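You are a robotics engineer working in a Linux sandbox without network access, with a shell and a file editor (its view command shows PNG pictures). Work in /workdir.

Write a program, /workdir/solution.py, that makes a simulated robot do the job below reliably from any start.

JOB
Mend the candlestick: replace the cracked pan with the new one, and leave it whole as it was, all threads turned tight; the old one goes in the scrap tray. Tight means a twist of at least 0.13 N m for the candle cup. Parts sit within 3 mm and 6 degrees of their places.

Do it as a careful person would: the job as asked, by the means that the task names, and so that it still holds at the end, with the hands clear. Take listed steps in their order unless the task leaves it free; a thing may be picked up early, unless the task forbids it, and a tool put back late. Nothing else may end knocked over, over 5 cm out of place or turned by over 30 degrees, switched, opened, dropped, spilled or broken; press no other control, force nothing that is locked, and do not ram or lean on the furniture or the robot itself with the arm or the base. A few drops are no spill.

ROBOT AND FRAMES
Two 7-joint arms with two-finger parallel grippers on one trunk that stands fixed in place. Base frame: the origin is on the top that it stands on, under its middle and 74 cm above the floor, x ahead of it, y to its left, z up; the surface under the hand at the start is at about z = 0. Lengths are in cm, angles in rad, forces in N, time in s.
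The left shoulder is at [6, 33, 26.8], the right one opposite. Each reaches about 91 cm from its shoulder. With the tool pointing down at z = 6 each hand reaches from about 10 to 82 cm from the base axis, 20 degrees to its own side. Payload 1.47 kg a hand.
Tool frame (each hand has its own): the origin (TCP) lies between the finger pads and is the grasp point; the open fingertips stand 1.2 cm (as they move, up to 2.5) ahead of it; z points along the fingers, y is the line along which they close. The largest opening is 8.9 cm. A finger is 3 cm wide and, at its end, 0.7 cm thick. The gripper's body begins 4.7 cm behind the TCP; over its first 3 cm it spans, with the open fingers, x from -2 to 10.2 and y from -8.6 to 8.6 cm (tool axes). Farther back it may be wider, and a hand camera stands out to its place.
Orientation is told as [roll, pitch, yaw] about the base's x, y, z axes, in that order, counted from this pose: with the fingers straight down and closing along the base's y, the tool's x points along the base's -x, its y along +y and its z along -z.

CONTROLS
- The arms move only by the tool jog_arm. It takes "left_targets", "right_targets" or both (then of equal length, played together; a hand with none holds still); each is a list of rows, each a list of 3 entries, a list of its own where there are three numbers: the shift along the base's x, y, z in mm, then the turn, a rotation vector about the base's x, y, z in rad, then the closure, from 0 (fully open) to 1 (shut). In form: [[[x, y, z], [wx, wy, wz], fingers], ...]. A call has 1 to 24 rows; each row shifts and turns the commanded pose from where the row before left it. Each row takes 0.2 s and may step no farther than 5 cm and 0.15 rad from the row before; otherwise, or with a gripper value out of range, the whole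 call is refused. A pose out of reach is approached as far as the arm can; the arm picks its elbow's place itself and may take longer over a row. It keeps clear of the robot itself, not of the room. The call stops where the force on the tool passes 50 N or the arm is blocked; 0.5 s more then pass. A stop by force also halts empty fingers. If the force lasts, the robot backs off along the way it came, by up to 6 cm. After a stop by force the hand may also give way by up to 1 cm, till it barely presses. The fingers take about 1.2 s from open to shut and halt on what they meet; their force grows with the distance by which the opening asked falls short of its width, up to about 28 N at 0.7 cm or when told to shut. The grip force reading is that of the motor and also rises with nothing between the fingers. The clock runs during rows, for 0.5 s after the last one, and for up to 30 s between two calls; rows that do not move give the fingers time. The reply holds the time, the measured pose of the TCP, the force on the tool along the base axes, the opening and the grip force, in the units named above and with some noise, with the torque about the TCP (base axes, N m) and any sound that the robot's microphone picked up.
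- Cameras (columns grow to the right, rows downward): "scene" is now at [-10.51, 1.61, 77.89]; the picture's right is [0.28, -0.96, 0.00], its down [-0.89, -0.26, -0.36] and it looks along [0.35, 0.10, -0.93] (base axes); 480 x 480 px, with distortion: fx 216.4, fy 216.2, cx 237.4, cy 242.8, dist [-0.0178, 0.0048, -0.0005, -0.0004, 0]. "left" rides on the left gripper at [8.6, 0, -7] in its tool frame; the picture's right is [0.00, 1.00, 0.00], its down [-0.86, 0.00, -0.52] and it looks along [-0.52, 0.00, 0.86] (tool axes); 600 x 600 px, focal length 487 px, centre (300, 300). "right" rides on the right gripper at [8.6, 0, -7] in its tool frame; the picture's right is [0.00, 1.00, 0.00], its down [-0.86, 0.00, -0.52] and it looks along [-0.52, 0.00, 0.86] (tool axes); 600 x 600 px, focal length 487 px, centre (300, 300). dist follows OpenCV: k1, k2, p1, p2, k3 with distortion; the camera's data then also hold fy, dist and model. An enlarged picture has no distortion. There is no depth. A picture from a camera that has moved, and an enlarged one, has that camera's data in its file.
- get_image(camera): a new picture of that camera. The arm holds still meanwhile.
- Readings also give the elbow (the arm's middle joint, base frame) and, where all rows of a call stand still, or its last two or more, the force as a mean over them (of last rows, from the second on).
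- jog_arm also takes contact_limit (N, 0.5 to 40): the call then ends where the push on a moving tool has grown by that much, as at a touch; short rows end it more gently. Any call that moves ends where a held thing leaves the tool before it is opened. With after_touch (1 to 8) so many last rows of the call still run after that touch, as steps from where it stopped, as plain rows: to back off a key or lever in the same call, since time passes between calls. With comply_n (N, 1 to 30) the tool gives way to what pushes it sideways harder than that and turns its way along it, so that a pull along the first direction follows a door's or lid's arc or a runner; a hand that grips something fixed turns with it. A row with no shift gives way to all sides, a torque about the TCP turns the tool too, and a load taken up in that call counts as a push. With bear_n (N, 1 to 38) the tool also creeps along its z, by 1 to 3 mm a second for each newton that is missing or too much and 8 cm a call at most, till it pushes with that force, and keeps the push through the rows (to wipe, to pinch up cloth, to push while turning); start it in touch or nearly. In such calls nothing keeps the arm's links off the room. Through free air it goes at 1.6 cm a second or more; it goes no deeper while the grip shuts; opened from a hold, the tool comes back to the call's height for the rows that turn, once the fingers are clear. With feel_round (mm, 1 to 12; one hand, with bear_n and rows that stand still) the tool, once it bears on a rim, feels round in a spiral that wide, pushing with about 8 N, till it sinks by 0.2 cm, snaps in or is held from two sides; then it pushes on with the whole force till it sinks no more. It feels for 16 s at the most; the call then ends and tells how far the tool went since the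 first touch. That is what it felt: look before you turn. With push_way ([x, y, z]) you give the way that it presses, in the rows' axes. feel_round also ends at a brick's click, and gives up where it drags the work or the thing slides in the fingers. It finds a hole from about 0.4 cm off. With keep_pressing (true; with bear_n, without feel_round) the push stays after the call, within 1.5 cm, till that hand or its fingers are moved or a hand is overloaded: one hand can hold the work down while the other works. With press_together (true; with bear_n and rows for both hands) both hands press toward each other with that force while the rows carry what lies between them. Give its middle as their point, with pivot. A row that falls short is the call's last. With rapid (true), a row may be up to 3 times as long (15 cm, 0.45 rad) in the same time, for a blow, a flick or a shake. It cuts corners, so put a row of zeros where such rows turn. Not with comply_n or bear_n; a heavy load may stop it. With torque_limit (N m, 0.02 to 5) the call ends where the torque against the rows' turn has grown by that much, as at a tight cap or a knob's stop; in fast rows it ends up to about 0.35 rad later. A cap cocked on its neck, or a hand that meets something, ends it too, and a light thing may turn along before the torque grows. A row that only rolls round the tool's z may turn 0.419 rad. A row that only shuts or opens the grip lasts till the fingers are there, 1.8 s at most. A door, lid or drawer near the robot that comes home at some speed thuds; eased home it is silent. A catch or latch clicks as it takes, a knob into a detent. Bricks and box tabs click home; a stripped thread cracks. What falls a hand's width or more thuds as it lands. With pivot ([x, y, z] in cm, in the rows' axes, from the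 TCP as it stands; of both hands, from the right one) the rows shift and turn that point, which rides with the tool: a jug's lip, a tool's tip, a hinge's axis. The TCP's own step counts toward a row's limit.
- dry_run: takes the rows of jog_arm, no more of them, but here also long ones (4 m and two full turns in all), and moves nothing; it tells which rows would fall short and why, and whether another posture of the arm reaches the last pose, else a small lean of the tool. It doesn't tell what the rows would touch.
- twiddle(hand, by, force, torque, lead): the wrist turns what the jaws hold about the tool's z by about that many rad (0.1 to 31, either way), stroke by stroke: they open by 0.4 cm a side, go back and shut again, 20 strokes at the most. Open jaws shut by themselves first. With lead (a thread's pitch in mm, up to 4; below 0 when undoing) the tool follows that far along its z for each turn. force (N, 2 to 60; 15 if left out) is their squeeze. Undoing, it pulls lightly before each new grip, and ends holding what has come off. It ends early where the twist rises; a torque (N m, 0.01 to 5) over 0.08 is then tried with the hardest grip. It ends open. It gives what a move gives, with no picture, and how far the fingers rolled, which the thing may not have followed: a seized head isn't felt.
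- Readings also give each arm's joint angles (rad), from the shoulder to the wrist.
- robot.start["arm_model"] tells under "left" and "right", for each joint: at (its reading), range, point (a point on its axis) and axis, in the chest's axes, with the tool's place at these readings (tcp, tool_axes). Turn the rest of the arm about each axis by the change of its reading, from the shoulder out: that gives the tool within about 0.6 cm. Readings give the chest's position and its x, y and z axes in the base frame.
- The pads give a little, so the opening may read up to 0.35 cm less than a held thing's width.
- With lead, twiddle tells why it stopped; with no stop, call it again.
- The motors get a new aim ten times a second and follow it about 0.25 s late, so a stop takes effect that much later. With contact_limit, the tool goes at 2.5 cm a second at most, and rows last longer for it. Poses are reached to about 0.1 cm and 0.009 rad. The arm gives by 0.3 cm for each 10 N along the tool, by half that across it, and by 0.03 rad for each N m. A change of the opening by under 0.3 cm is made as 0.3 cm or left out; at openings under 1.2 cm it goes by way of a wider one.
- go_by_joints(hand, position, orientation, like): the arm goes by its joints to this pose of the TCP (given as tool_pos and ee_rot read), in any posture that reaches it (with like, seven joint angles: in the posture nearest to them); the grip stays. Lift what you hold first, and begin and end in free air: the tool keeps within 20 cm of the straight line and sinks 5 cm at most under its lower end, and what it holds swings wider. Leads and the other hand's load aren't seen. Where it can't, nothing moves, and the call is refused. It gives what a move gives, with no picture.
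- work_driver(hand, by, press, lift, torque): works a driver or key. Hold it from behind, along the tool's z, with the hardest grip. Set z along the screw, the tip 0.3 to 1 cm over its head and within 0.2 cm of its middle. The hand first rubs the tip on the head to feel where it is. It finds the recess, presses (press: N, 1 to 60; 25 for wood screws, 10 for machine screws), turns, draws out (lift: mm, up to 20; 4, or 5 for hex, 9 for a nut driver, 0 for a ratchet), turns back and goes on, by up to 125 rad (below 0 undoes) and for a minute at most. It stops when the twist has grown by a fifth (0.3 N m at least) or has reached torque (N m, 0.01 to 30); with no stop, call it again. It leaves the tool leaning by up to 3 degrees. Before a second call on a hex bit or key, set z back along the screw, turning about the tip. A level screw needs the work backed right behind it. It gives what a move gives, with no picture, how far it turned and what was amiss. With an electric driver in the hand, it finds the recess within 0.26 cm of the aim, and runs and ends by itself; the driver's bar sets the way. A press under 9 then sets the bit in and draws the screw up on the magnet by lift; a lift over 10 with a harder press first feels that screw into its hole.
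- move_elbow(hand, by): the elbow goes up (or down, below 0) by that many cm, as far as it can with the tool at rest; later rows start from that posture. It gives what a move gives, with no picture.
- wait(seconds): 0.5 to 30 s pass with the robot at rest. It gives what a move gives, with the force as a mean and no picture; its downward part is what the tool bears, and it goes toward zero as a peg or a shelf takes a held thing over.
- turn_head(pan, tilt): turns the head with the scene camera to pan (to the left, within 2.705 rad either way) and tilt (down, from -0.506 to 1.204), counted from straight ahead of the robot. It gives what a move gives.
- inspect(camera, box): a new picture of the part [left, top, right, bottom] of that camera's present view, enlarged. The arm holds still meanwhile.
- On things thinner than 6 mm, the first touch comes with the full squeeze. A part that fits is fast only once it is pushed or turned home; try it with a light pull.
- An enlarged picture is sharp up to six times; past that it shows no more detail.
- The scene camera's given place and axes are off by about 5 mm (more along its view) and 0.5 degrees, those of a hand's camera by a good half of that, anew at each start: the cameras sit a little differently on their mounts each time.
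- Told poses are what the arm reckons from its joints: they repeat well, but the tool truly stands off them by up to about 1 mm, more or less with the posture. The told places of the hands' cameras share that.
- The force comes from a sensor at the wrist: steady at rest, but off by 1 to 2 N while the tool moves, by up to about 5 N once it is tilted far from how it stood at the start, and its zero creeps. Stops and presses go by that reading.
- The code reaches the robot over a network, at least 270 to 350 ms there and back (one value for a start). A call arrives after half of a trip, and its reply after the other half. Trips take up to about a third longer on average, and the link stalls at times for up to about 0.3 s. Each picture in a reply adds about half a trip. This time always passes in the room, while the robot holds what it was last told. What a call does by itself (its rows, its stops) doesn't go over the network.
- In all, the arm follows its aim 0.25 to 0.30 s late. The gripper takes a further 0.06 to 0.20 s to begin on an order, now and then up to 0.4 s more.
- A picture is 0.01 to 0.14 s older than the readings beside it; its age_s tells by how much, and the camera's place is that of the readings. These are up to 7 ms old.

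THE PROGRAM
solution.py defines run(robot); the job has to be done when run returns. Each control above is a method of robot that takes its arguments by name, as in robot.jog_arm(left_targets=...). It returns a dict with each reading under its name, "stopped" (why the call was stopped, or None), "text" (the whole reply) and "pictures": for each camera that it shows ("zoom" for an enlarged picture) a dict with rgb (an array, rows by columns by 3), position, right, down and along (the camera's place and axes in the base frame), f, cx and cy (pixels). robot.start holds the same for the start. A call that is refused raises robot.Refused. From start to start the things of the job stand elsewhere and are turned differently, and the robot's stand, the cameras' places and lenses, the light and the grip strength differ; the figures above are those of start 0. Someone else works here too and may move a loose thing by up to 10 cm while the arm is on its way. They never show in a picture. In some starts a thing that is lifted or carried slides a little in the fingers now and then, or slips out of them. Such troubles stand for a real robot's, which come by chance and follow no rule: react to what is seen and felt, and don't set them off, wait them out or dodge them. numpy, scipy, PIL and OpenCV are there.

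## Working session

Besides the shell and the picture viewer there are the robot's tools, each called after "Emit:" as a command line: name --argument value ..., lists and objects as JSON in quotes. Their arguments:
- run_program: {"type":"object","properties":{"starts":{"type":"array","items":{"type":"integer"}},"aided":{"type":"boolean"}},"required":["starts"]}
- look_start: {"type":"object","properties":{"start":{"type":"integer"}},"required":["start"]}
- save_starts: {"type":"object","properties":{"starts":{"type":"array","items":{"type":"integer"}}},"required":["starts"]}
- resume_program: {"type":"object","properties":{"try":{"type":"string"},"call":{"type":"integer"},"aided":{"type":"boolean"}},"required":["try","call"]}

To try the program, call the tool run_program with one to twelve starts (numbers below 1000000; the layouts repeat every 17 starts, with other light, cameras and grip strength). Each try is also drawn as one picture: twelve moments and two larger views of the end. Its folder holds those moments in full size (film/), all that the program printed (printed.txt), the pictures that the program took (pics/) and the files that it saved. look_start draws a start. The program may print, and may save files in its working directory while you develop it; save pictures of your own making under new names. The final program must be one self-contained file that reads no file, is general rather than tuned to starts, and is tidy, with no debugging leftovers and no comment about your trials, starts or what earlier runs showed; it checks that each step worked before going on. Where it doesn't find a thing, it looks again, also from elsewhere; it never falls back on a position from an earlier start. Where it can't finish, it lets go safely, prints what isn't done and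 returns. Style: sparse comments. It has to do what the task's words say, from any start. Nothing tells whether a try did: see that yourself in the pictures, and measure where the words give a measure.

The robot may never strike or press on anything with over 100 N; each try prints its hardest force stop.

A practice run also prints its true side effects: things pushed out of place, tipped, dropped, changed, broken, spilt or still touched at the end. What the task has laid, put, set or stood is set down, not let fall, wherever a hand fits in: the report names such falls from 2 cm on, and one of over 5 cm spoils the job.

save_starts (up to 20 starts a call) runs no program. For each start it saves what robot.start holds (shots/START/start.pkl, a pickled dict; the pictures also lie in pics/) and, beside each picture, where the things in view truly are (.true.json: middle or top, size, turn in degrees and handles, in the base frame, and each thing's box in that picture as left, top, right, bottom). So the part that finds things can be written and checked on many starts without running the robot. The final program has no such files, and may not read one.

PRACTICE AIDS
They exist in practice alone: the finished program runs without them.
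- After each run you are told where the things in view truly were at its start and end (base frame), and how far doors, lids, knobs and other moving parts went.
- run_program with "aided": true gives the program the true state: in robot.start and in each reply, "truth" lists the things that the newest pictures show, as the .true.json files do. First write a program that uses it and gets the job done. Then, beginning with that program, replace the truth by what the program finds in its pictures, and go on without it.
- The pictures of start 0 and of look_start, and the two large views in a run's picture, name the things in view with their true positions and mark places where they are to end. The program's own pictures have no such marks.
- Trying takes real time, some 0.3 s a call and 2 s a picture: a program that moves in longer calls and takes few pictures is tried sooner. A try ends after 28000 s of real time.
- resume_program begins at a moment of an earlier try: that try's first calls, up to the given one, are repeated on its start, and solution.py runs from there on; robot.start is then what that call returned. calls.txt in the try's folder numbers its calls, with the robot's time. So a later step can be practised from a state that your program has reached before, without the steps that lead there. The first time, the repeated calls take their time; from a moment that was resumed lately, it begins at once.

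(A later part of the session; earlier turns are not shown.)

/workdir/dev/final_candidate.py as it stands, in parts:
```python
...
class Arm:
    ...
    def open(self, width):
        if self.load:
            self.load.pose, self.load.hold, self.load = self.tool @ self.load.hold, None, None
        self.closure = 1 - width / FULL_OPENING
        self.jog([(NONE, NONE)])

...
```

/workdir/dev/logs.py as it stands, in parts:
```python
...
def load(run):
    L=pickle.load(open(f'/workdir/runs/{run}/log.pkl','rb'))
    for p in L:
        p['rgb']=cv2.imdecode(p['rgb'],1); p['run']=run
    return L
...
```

View /workdir/runs/075_start250/film.png

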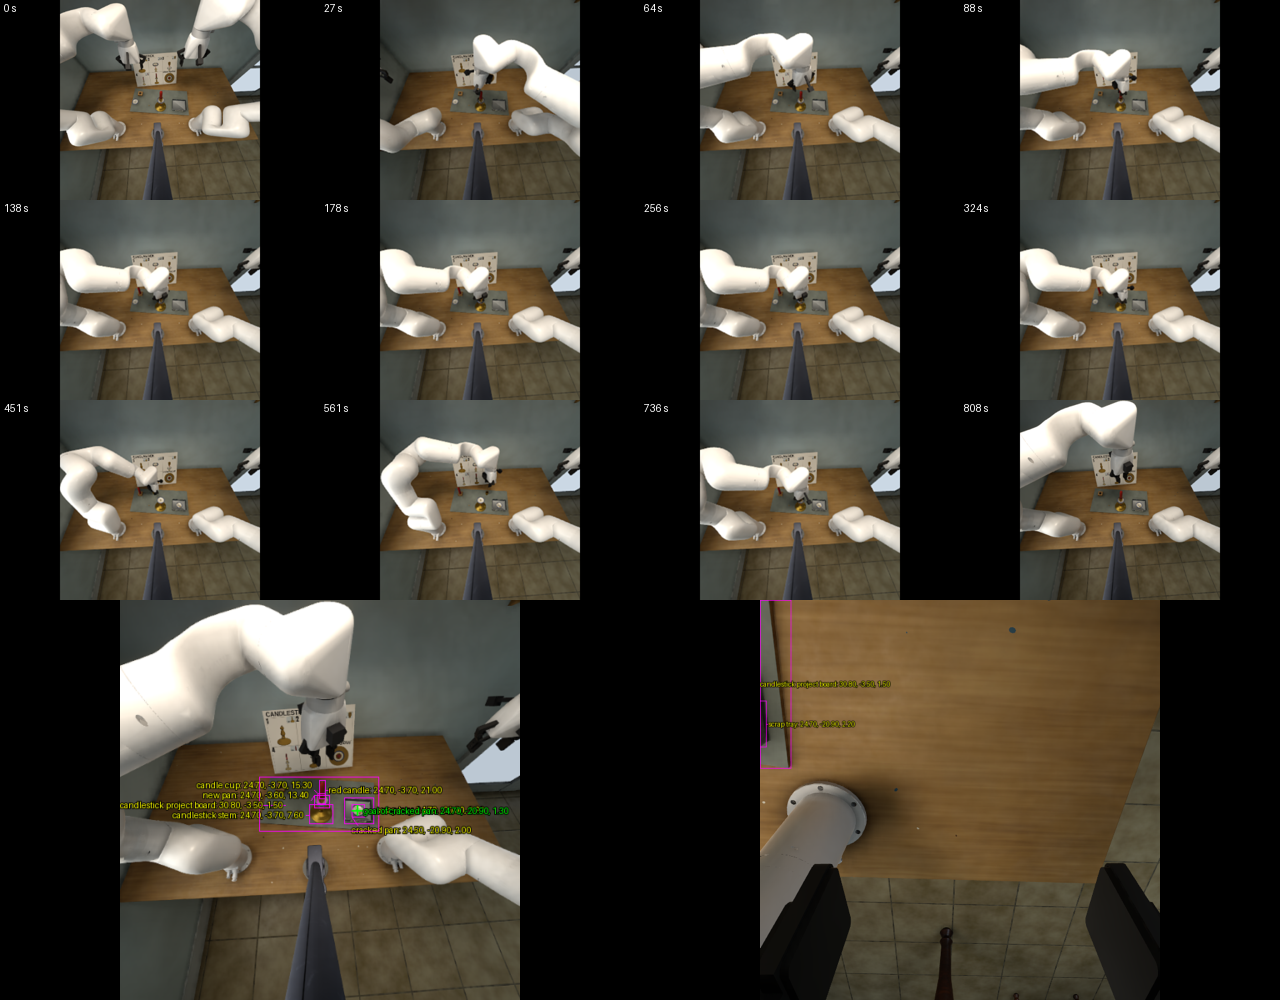

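```bash
cd /workdir/runs/075_start250 && wc -l calls.txt && cut -c1-200 calls.txt | sed -n 1,400p | awk 'NR>60' | head -220; ls pics | grep png | tr '\n' ' '; grep -n "slipped out" -B25 -A12 /workdir/solution.py | head -150
```

```text
479 calls.txt
61 102.1 s get_image
62 103.3 s jog_arm
63 103.6 s get_image
64 107.4 s jog_arm
65 108.9 s jog_arm
66 110.7 s jog_arm
67 112.4 s jog_arm
68 115.6 s jog_arm
69 115.9 s get_image
70 117.9 s jog_arm
71 118.2 s get_image
72 120.2 s jog_arm
73 120.5 s get_image
74 123.4 s jog_arm
75 124.4 s jog_arm
76 124.7 s get_image
77 127.7 s jog_arm
78 128.0 s get_image
79 130.0 s jog_arm
80 130.3 s get_image
81 132.2 s jog_arm
82 133.2 s jog_arm
83 135.0 s jog_arm
84 135.3 s get_image
85 138.0 s jog_arm
86 138.4 s get_image
87 139.6 s jog_arm
88 139.9 s get_image
89 142.6 s jog_arm
90 142.9 s get_image
91 144.2 s jog_arm
92 145.8 s jog_arm
93 151.3 s jog_arm
94 152.7 s jog_arm
95 153.0 s get_image
96 155.8 s jog_arm
97 156.1 s get_image
98 157.4 s jog_arm
99 159.1 s jog_arm
100 164.5 s jog_arm
101 165.9 s jog_arm
102 166.2 s get_image
103 168.8 s jog_arm
104 169.2 s get_image
105 170.4 s jog_arm
106 172.1 s jog_arm
107 177.6 s jog_arm
108 179.0 s jog_arm
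109 179.3 s get_image
110 181.9 s jog_arm
111 182.2 s get_image
112 183.5 s jog_arm
113 184.9 s jog_arm
114 190.4 s jog_arm
115 191.9 s jog_arm
116 192.2 s get_image
117 194.8 s jog_arm
118 195.1 s get_image
119 196.6 s jog_arm
120 198.0 s jog_arm
121 203.4 s jog_arm
122 205.3 s jog_arm
123 205.6 s get_image
124 208.3 s jog_arm
125 208.6 s get_image
126 209.9 s jog_arm
127 211.6 s jog_arm
128 217.0 s jog_arm
129 218.5 s jog_arm
130 218.8 s get_image
131 221.4 s jog_arm
132 221.7 s get_image
133 223.0 s jog_arm
134 224.4 s jog_arm
135 229.8 s jog_arm
136 231.3 s jog_arm
137 231.6 s get_image
138 234.4 s jog_arm
139 234.7 s get_image
140 236.0 s jog_arm
141 237.6 s jog_arm
142 243.1 s jog_arm
143 244.5 s jog_arm
144 244.8 s get_image
145 247.6 s jog_arm
146 247.9 s get_image
147 249.2 s jog_arm
148 250.8 s jog_arm
149 256.2 s jog_arm
150 259.3 s jog_arm
151 261.1 s jog_arm
152 262.2 s jog_arm
153 262.5 s get_image
154 263.6 s dry_run
155 266.9 s jog_arm
156 267.2 s get_image
157 274.3 s jog_arm
158 274.6 s get_image
159 279.3 s jog_arm
160 280.8 s jog_arm
161 282.6 s jog_arm
162 284.5 s jog_arm
163 287.1 s jog_arm
164 287.4 s get_image
165 289.4 s jog_arm
166 289.7 s get_image
167 291.7 s jog_arm
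168 292.0 s get_image
169 294.5 s jog_arm
170 294.8 s get_image
171 296.8 s jog_arm
172 297.1 s get_image
173 299.5 s jog_arm
174 299.8 s get_image
175 301.9 s move_elbow
176 303.6 s jog_arm
177 303.9 s get_image
178 306.0 s jog_arm
179 306.3 s get_image
180 308.3 s jog_arm
181 308.6 s get_image
182 309.4 s dry_run
183 311.0 s jog_arm
184 314.3 s jog_arm
185 317.1 s jog_arm
186 317.4 s get_image
187 318.6 s jog_arm
188 320.8 s jog_arm
189 323.9 s jog_arm
190 325.7 s jog_arm
191 326.8 s jog_arm
192 327.1 s get_image
193 328.0 s dry_run
194 329.8 s jog_arm
195 330.1 s get_image
196 337.0 s jog_arm
197 337.2 s get_image
198 341.4 s jog_arm
199 342.8 s jog_arm
200 344.7 s jog_arm
201 346.4 s jog_arm
202 348.9 s jog_arm
203 349.2 s get_image
204 351.2 s jog_arm
205 351.5 s get_image
206 353.5 s jog_arm
207 353.8 s get_image
208 355.4 s move_elbow
209 357.0 s jog_arm
210 357.4 s get_image
211 359.4 s jog_arm
212 359.7 s get_image
213 361.7 s jog_arm
214 362.0 s get_image
215 363.6 s move_elbow
216 366.0 s jog_arm
217 366.3 s get_image
218 368.3 s jog_arm
219 368.6 s get_image
220 370.6 s jog_arm
221 370.9 s get_image
222 371.7 s dry_run
223 373.3 s jog_arm
224 377.8 s jog_arm
225 384.0 s jog_arm
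226 384.3 s get_image
227 386.5 s jog_arm
228 386.8 s get_image
229 388.1 s jog_arm
230 390.3 s jog_arm
231 393.1 s jog_arm
232 395.0 s jog_arm
233 396.6 s jog_arm
234 396.9 s get_image
235 397.9 s dry_run
236 400.7 s jog_arm
237 401.8 s jog_arm
238 402.1 s get_image
239 403.8 s jog_arm
240 404.1 s get_image
241 406.4 s jog_arm
242 406.7 s get_image
243 407.9 s jog_arm
244 408.1 s get_image
245 411.7 s jog_arm
246 413.2 s jog_arm
247 415.0 s jog_arm
248 416.1 s jog_arm
249 419.3 s jog_arm
250 419.6 s get_image
251 421.6 s jog_arm
252 421.9 s get_image
253 423.9 s jog_arm
254 424.2 s get_image
255 425.6 s jog_arm
256 425.9 s get_image
257 427.9 s jog_arm
258 428.1 s get_image
259 430.1 s jog_arm
260 430.5 s get_image
261 432.4 s jog_arm
262 432.7 s get_image
263 434.7 s jog_arm
264 435.0 s get_image
265 437.0 s jog_arm
266 437.3 s get_image
267 438.1 s dry_run
268 439.5 s jog_arm
269 442.6 s jog_arm
270 447.7 s jog_arm
271 448.0 s get_image
272 450.8 s jog_arm
273 451.1 s get_image
274 452.3 s jog_arm
275 454.0 s jog_arm
276 457.0 s jog_arm
277 458.9 s jog_arm
278 460.5 s jog_arm
279 461.5 s jog_arm
280 465.0 s jog_arm
000_left.png 000_right.png 000_scene.png 010_zoom.png 014_right.png 016_right.png 019_right.png 032_left.png 034_left.png 037_left.png 040_left.png 043_left.png 045_left.png 049_left.png 051_left.png 054_left.png 060_left.png 068_left.png 071_left.png 074_left.png 076_left.png 078_left.png 086_left.png 088_left.png 090_left.png 094_left.png 096_left.png 099_left.png 103_left.png 106_left.png 108_left.png 110_left.png 116_left.png 119_left.png 125_left.png 127_left.png 133_left.png 135_left.png 141_left.png 143_left.png 149_left.png 151_left.png 157_left.png 159_left.png 165_left.png 167_left.png 173_left.png 175_left.png 183_left.png 186_left.png 189_left.png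 195_left.png 198_left.png 200_left.png 202_left.png 204_left.png 206_left.png 209_left.png 212_left.png 214_left.png 219_left.png 226_left.png 229_left.png 231_left.png 238_left.png 240_left.png 242_left.png 245_left.png 248_left.png 250_left.png 253_left.png 255_left.png 257_left.png 263_left.png 265_left.png 271_left.png 275_left.png 277_left.png 280_left.png 282_left.png 288_left.png 290_left.png 292_left.png 294_left.png 297_left.png 299_left.png 301_left.png 303_left.png 305_left.png 310_left.png 313_left.png 321_left.png 323_left.png 325_left.png 328_left.png 331_left.png 333_left.png 335_left.png 337_left.png 339_left.png 345_left.png 347_left.png 353_left.png 359_left.png 361_left.png 367_left.png 369_left.png 371_left.png 378_left.png 380_left.png 386_left.png 389_left.png 391_left.png 393_left.png 396_left.png 402_left.png 404_left.png 406_left.png 410_left.png 412_left.png 414_left.png 420_left.png 422_left.png 427_left.png 429_left.png 434_left.png 436_left.png 442_left.png 444_left.png 449_left.png 451_left.png 457_left.png 459_left.png 464_left.png 466_left.png 485_left.png 487_left.png 489_left.png 491_left.png 493_left.png 495_left.png 500_left.png 502_left.png 509_left.png 512_left.png 514_left.png 516_left.png 518_left.png 524_left.png 526_left.png 528_left.png 812-            lean, twist = self.attitude(pose, self.wrist if pose is self.tool else 0)
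813-            ends.append([*lean, twist + bearing(pose.p - self.shoulder)])
814-        way, change = target.p - start.p, np.subtract(*ends)
815-        n = int(max(np.linalg.norm(way) / 4, (np.linalg.norm(change[:3]) + abs(change[3])) / 0.14)) + 1
816-        n = min(n, 8) if coarse else n
817-        turns = [turn(row[:3]) @ turn(row[3] * Z) for row in np.linspace(*ends, n + 1)]
818-        return [(way / n, turn_vector(b @ a.T)) for a, b in zip(turns, turns[1:])]
819-
820-    def rows(self, steps):
821-        return {f'{self.side}_targets': [[(10 * way).tolist(), vector.tolist(), self.closure] for way, vector in steps]}
822-
823-    def can_pass(self, *poses):
824-        steps = [step for a, b in zip((self.tool, *poses), poses) for step in self.steps(a, b, coarse=True)]
825-        return 'fall short' not in self.robot.dry_run(**self.rows(steps))['text']
826-
827-    def jog(self, steps, **limits):
828-        """Play the steps; tells whether they were stopped. After an unforeseen stop the arm goes on gently."""
829-        while steps:
830-            n = self.safe_count(steps[:24])
831-            batch, steps, before = steps[:n], steps[n:], abs(self.elbow[1])
832-            reply = self.robot.jog_arm(**self.rows(batch), **(limits or self.caution))
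833-            self.read(reply)
834-            if self.load and (self.width < self.load.width - 0.9 or 'left the tool' in str(reply['stopped'])):
835-                part, self.load = self.load, None
836-                part.pose, part.hold, part.lost = Pose(at_height(self.tool.p, BOARD_TOP)), None, True
837:                raise Mishap(f'the {part.name} slipped out of the fingers')
838-            if reply['stopped']:
839-                self.caution = self.caution if limits else {'contact_limit': 10}
840-                return True
841-            if abs(self.elbow[1]) > max(before + 0.3, ELBOW_LIMIT):
842-                self.read(self.robot.jog_arm(**self.rows([(-way, -vector) for way, vector in batch[::-1]])))
843-                raise OutOfReach(f'the {self.side} elbow would swing too wide')
844-        return False
845-
846-    def safe_count(self, steps):
847-        """How many steps can't swing the elbow past its limit. One that has strayed sideways is raised first."""
848-        sway = np.cumsum([np.linalg.norm(way) + 28 * np.linalg.norm(np.cross(vector, self.tool.axis))
849-                          for way, vector in steps])
```

```bash
cd /workdir/runs/075_start250 && python - <<'E'
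from PIL import Image, ImageDraw
import glob, json, os
fs=sorted(glob.glob('pics/*_left.png'))
def sheet(sel,name):
    W=200
    im=Image.new('RGB',(W*8,W*((len(sel)+7)//8)))
    for i,f in enumerate(sel):
        t=Image.open(f).convert('RGB').resize((W,W))
        j=json.load(open(f[:-4]+'.json'))
        p=j.get('position')
        ImageDraw.Draw(t).text((2,2),os.path.basename(f)[:3]+' '+str([round(x) for x in p]),fill=(255,255,0))
        im.paste(t,(W*(i%8),W*(i//8)))
    im.save(name)
n=lambda f:int(os.path.basename(f)[:3])
sheet([f for f in fs if 165<=n(f)<=260],'/tmp/s250_a.png')
sheet([f for f in fs if 345<=n(f)<=470],'/tmp/s250_b.png')
E
```

```text
(no output)
```

View /tmp/s250_a.png

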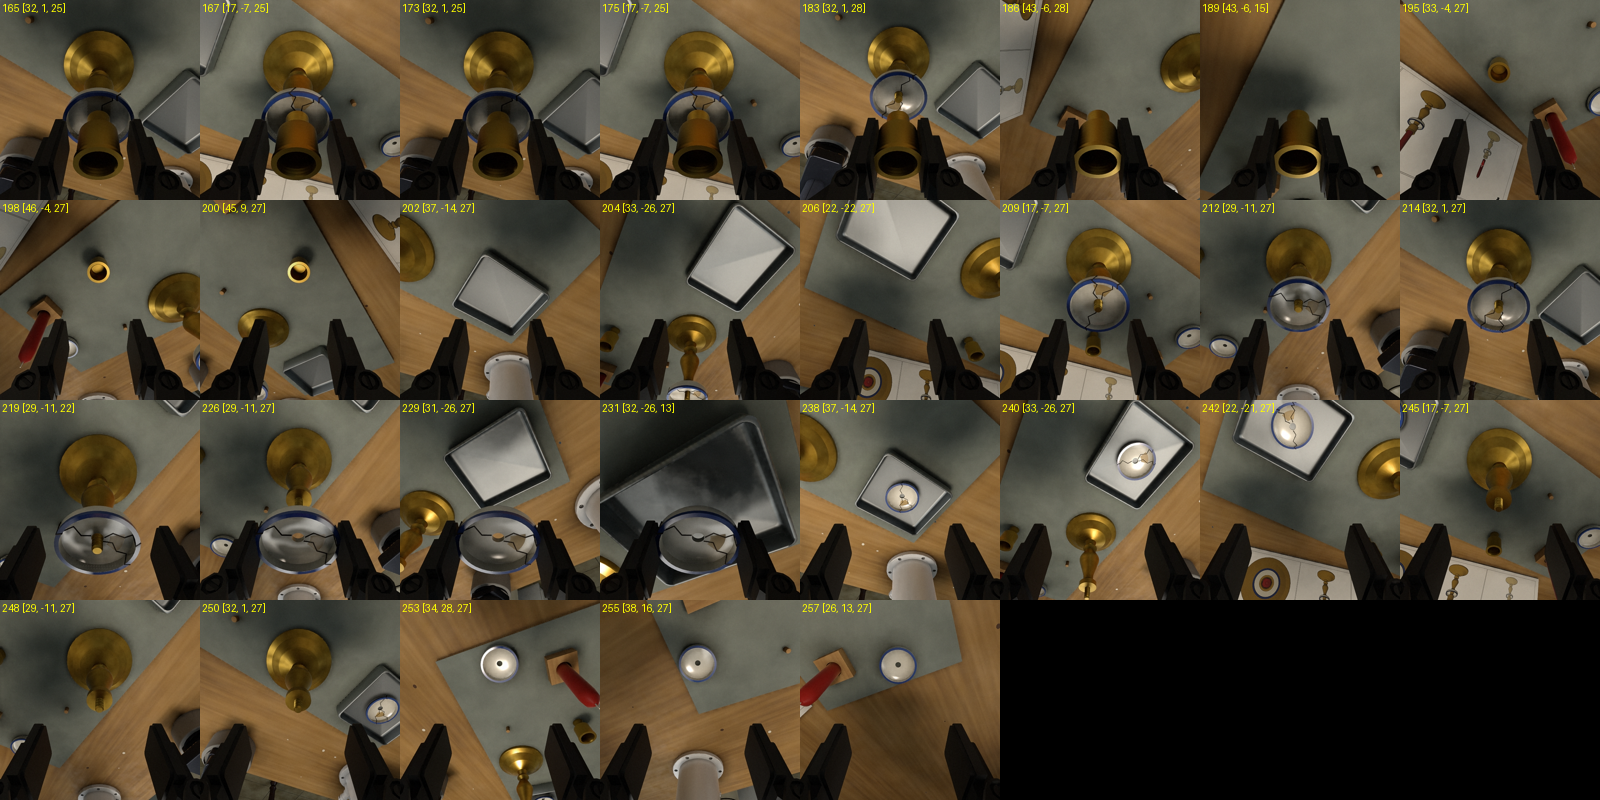

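View /tmp/s250_b.png

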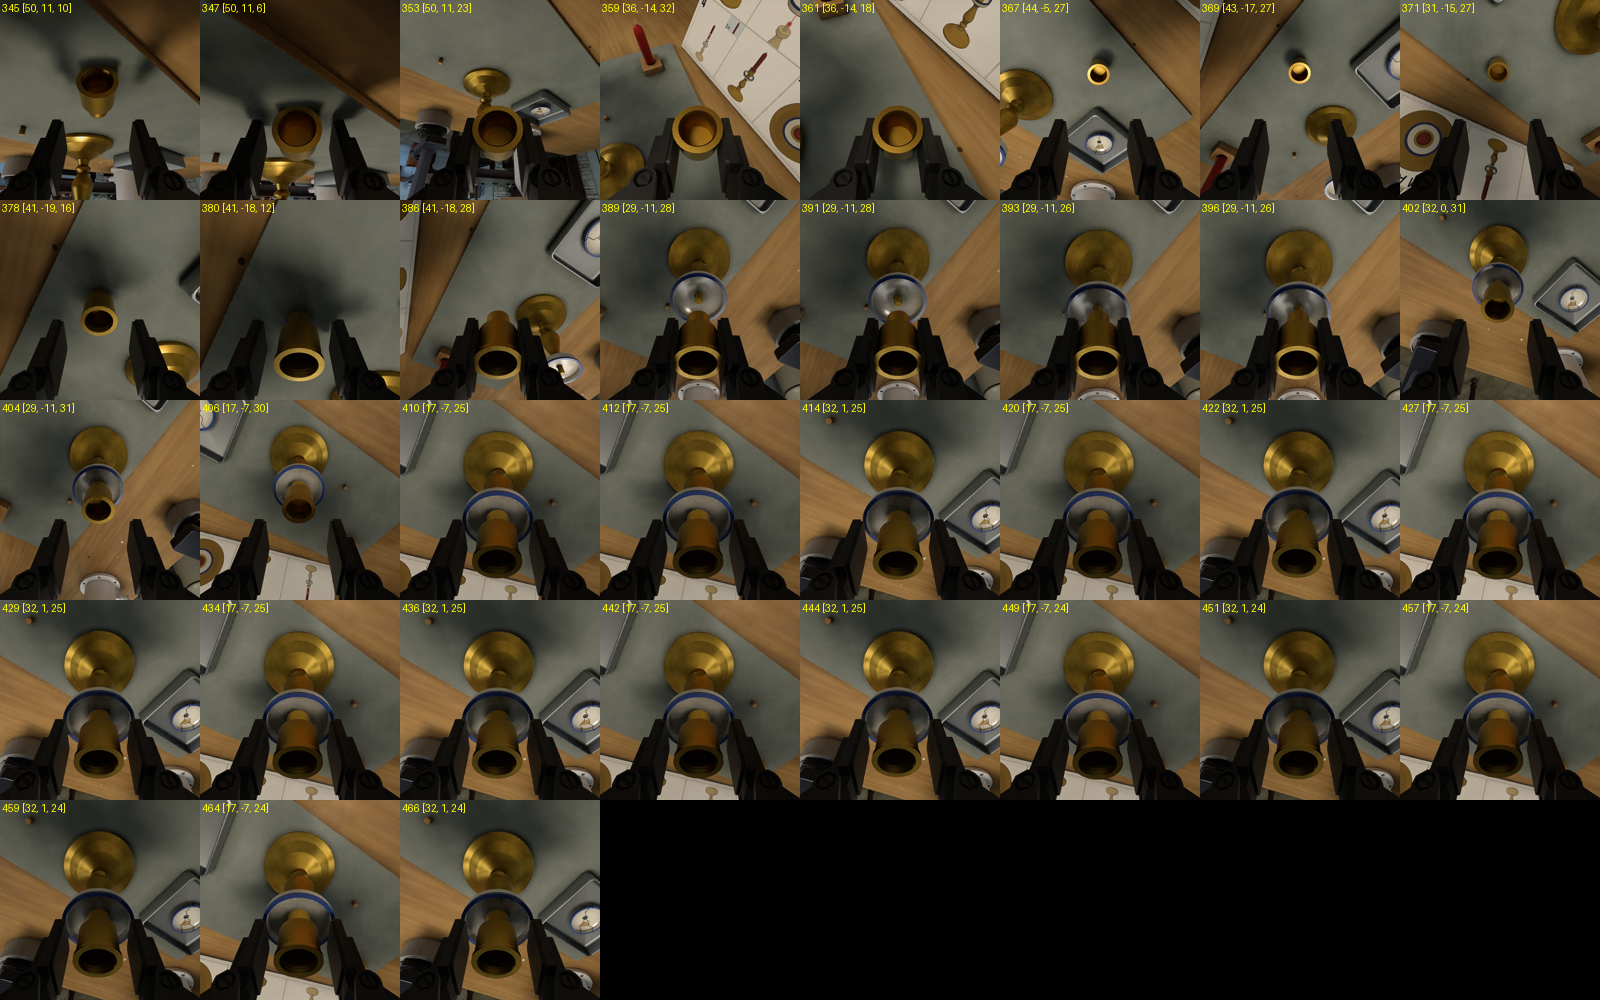

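```bash
cd /workdir/runs/075_start250 && python - <<'E'
from PIL import Image, ImageDraw
import glob, json, os
fs=sorted(glob.glob('pics/*_left.png'))
n=lambda f:int(os.path.basename(f)[:3])
sel=[f for f in fs if 297<=n(f)<=347]
W=260
im=Image.new('RGB',(W*6,W*((len(sel)+5)//6)))
for i,f in enumerate(sel):
    t=Image.open(f).convert('RGB').resize((W,W))
    j=json.load(open(f[:-4]+'.json'))
    ImageDraw.Draw(t).text((2,2),os.path.basename(f)[:3]+' '+str([round(x) for x in j['position']]),fill=(255,255,0))
    im.paste(t,(W*(i%6),W*(i//6)))
im.save('/tmp/s250_c.png')
E
cd /workdir; for d in runs/074_* runs/075_*; do echo "$d $(cmp -s $d/solution.py solution.py && echo same) | $(tr '\n' ' ' < $d/printed.txt)"; done
```

```text
runs/074_start234 same | The candlestick is mended. 
runs/074_start235 same | The candlestick is mended. 
runs/074_start236 same | The candlestick is mended. 
runs/074_start237 same | The candlestick is mended. 
runs/074_start238 same | The left elbow would swing too wide. The candle cup has moved. The candlestick is mended. 
runs/074_start239 same | The candlestick is mended. 
runs/074_start240 same | The candlestick is mended. 
runs/074_start241 same | The candle cup has moved. The candlestick is mended. 
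runs/074_start242 same | The candlestick is mended. 
runs/074_start243 same | The candlestick is mended. 
runs/074_start244 same | The new pan has moved. The candlestick is mended. 
runs/074_start245 same | The candlestick is mended. 
runs/075_start246 same | The candlestick is mended. 
runs/075_start247 same | The new pan has moved. The candlestick is mended. 
runs/075_start248 same | The candlestick is mended. 
runs/075_start249 same | The new pan has moved. The candlestick is mended. 
runs/075_start250 same | The candle cup slipped out of the fingers. The candlestick is mended. 
runs/075_start251 same | The candle cup has moved. The candlestick is mended. 
runs/075_start252 same | The candlestick is mended. 
runs/075_start253 same | The candlestick is mended. 
runs/075_start254 same | The candlestick is mended. 
runs/075_start255 same | The left elbow would swing too wide. The candlestick is mended. 
runs/075_start256 same | The candle cup has moved. The candlestick is mended. 
runs/075_start257 same | The candle cup has moved. The candlestick is mended. 
```

View /tmp/s250_c.png

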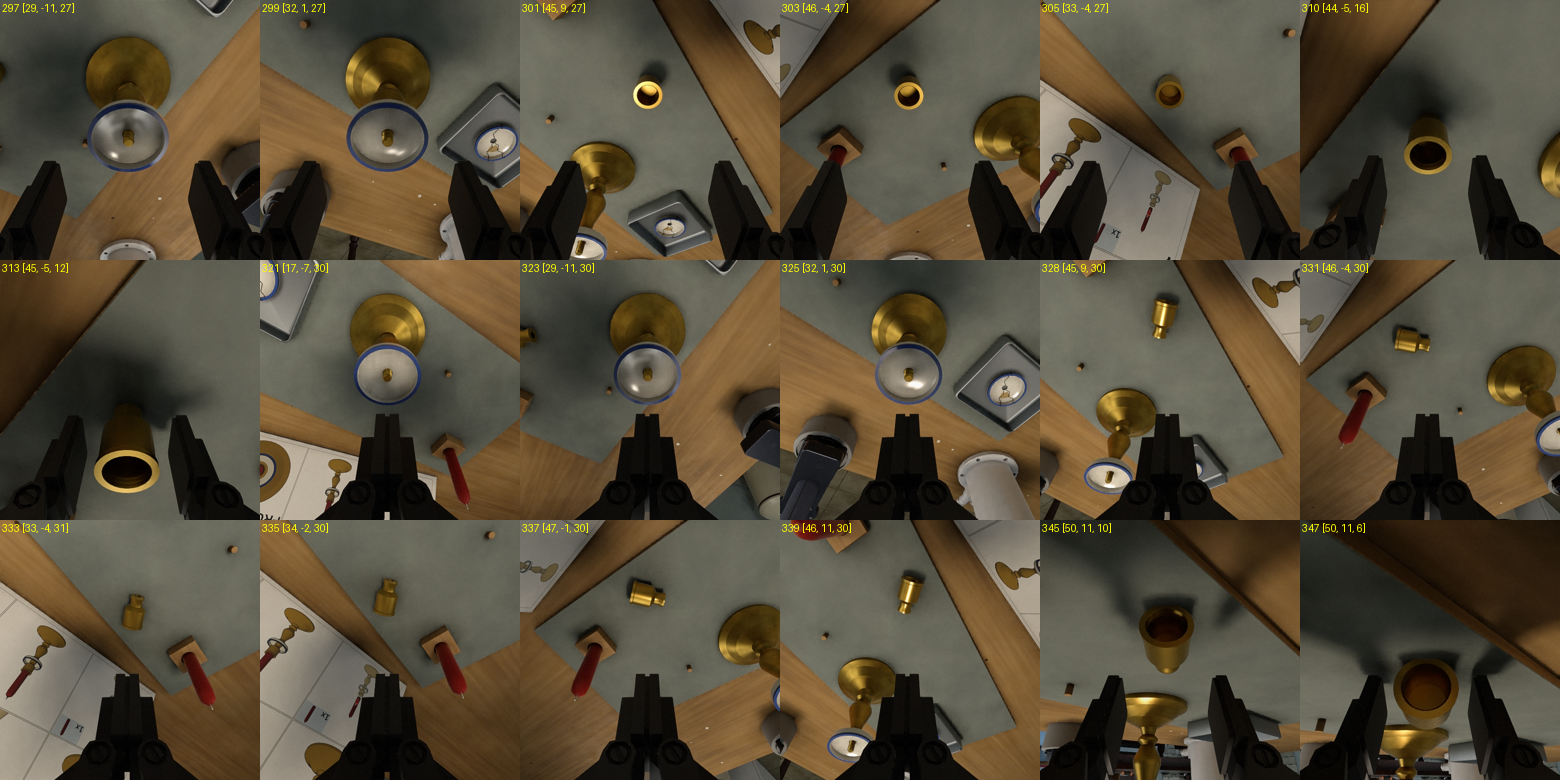

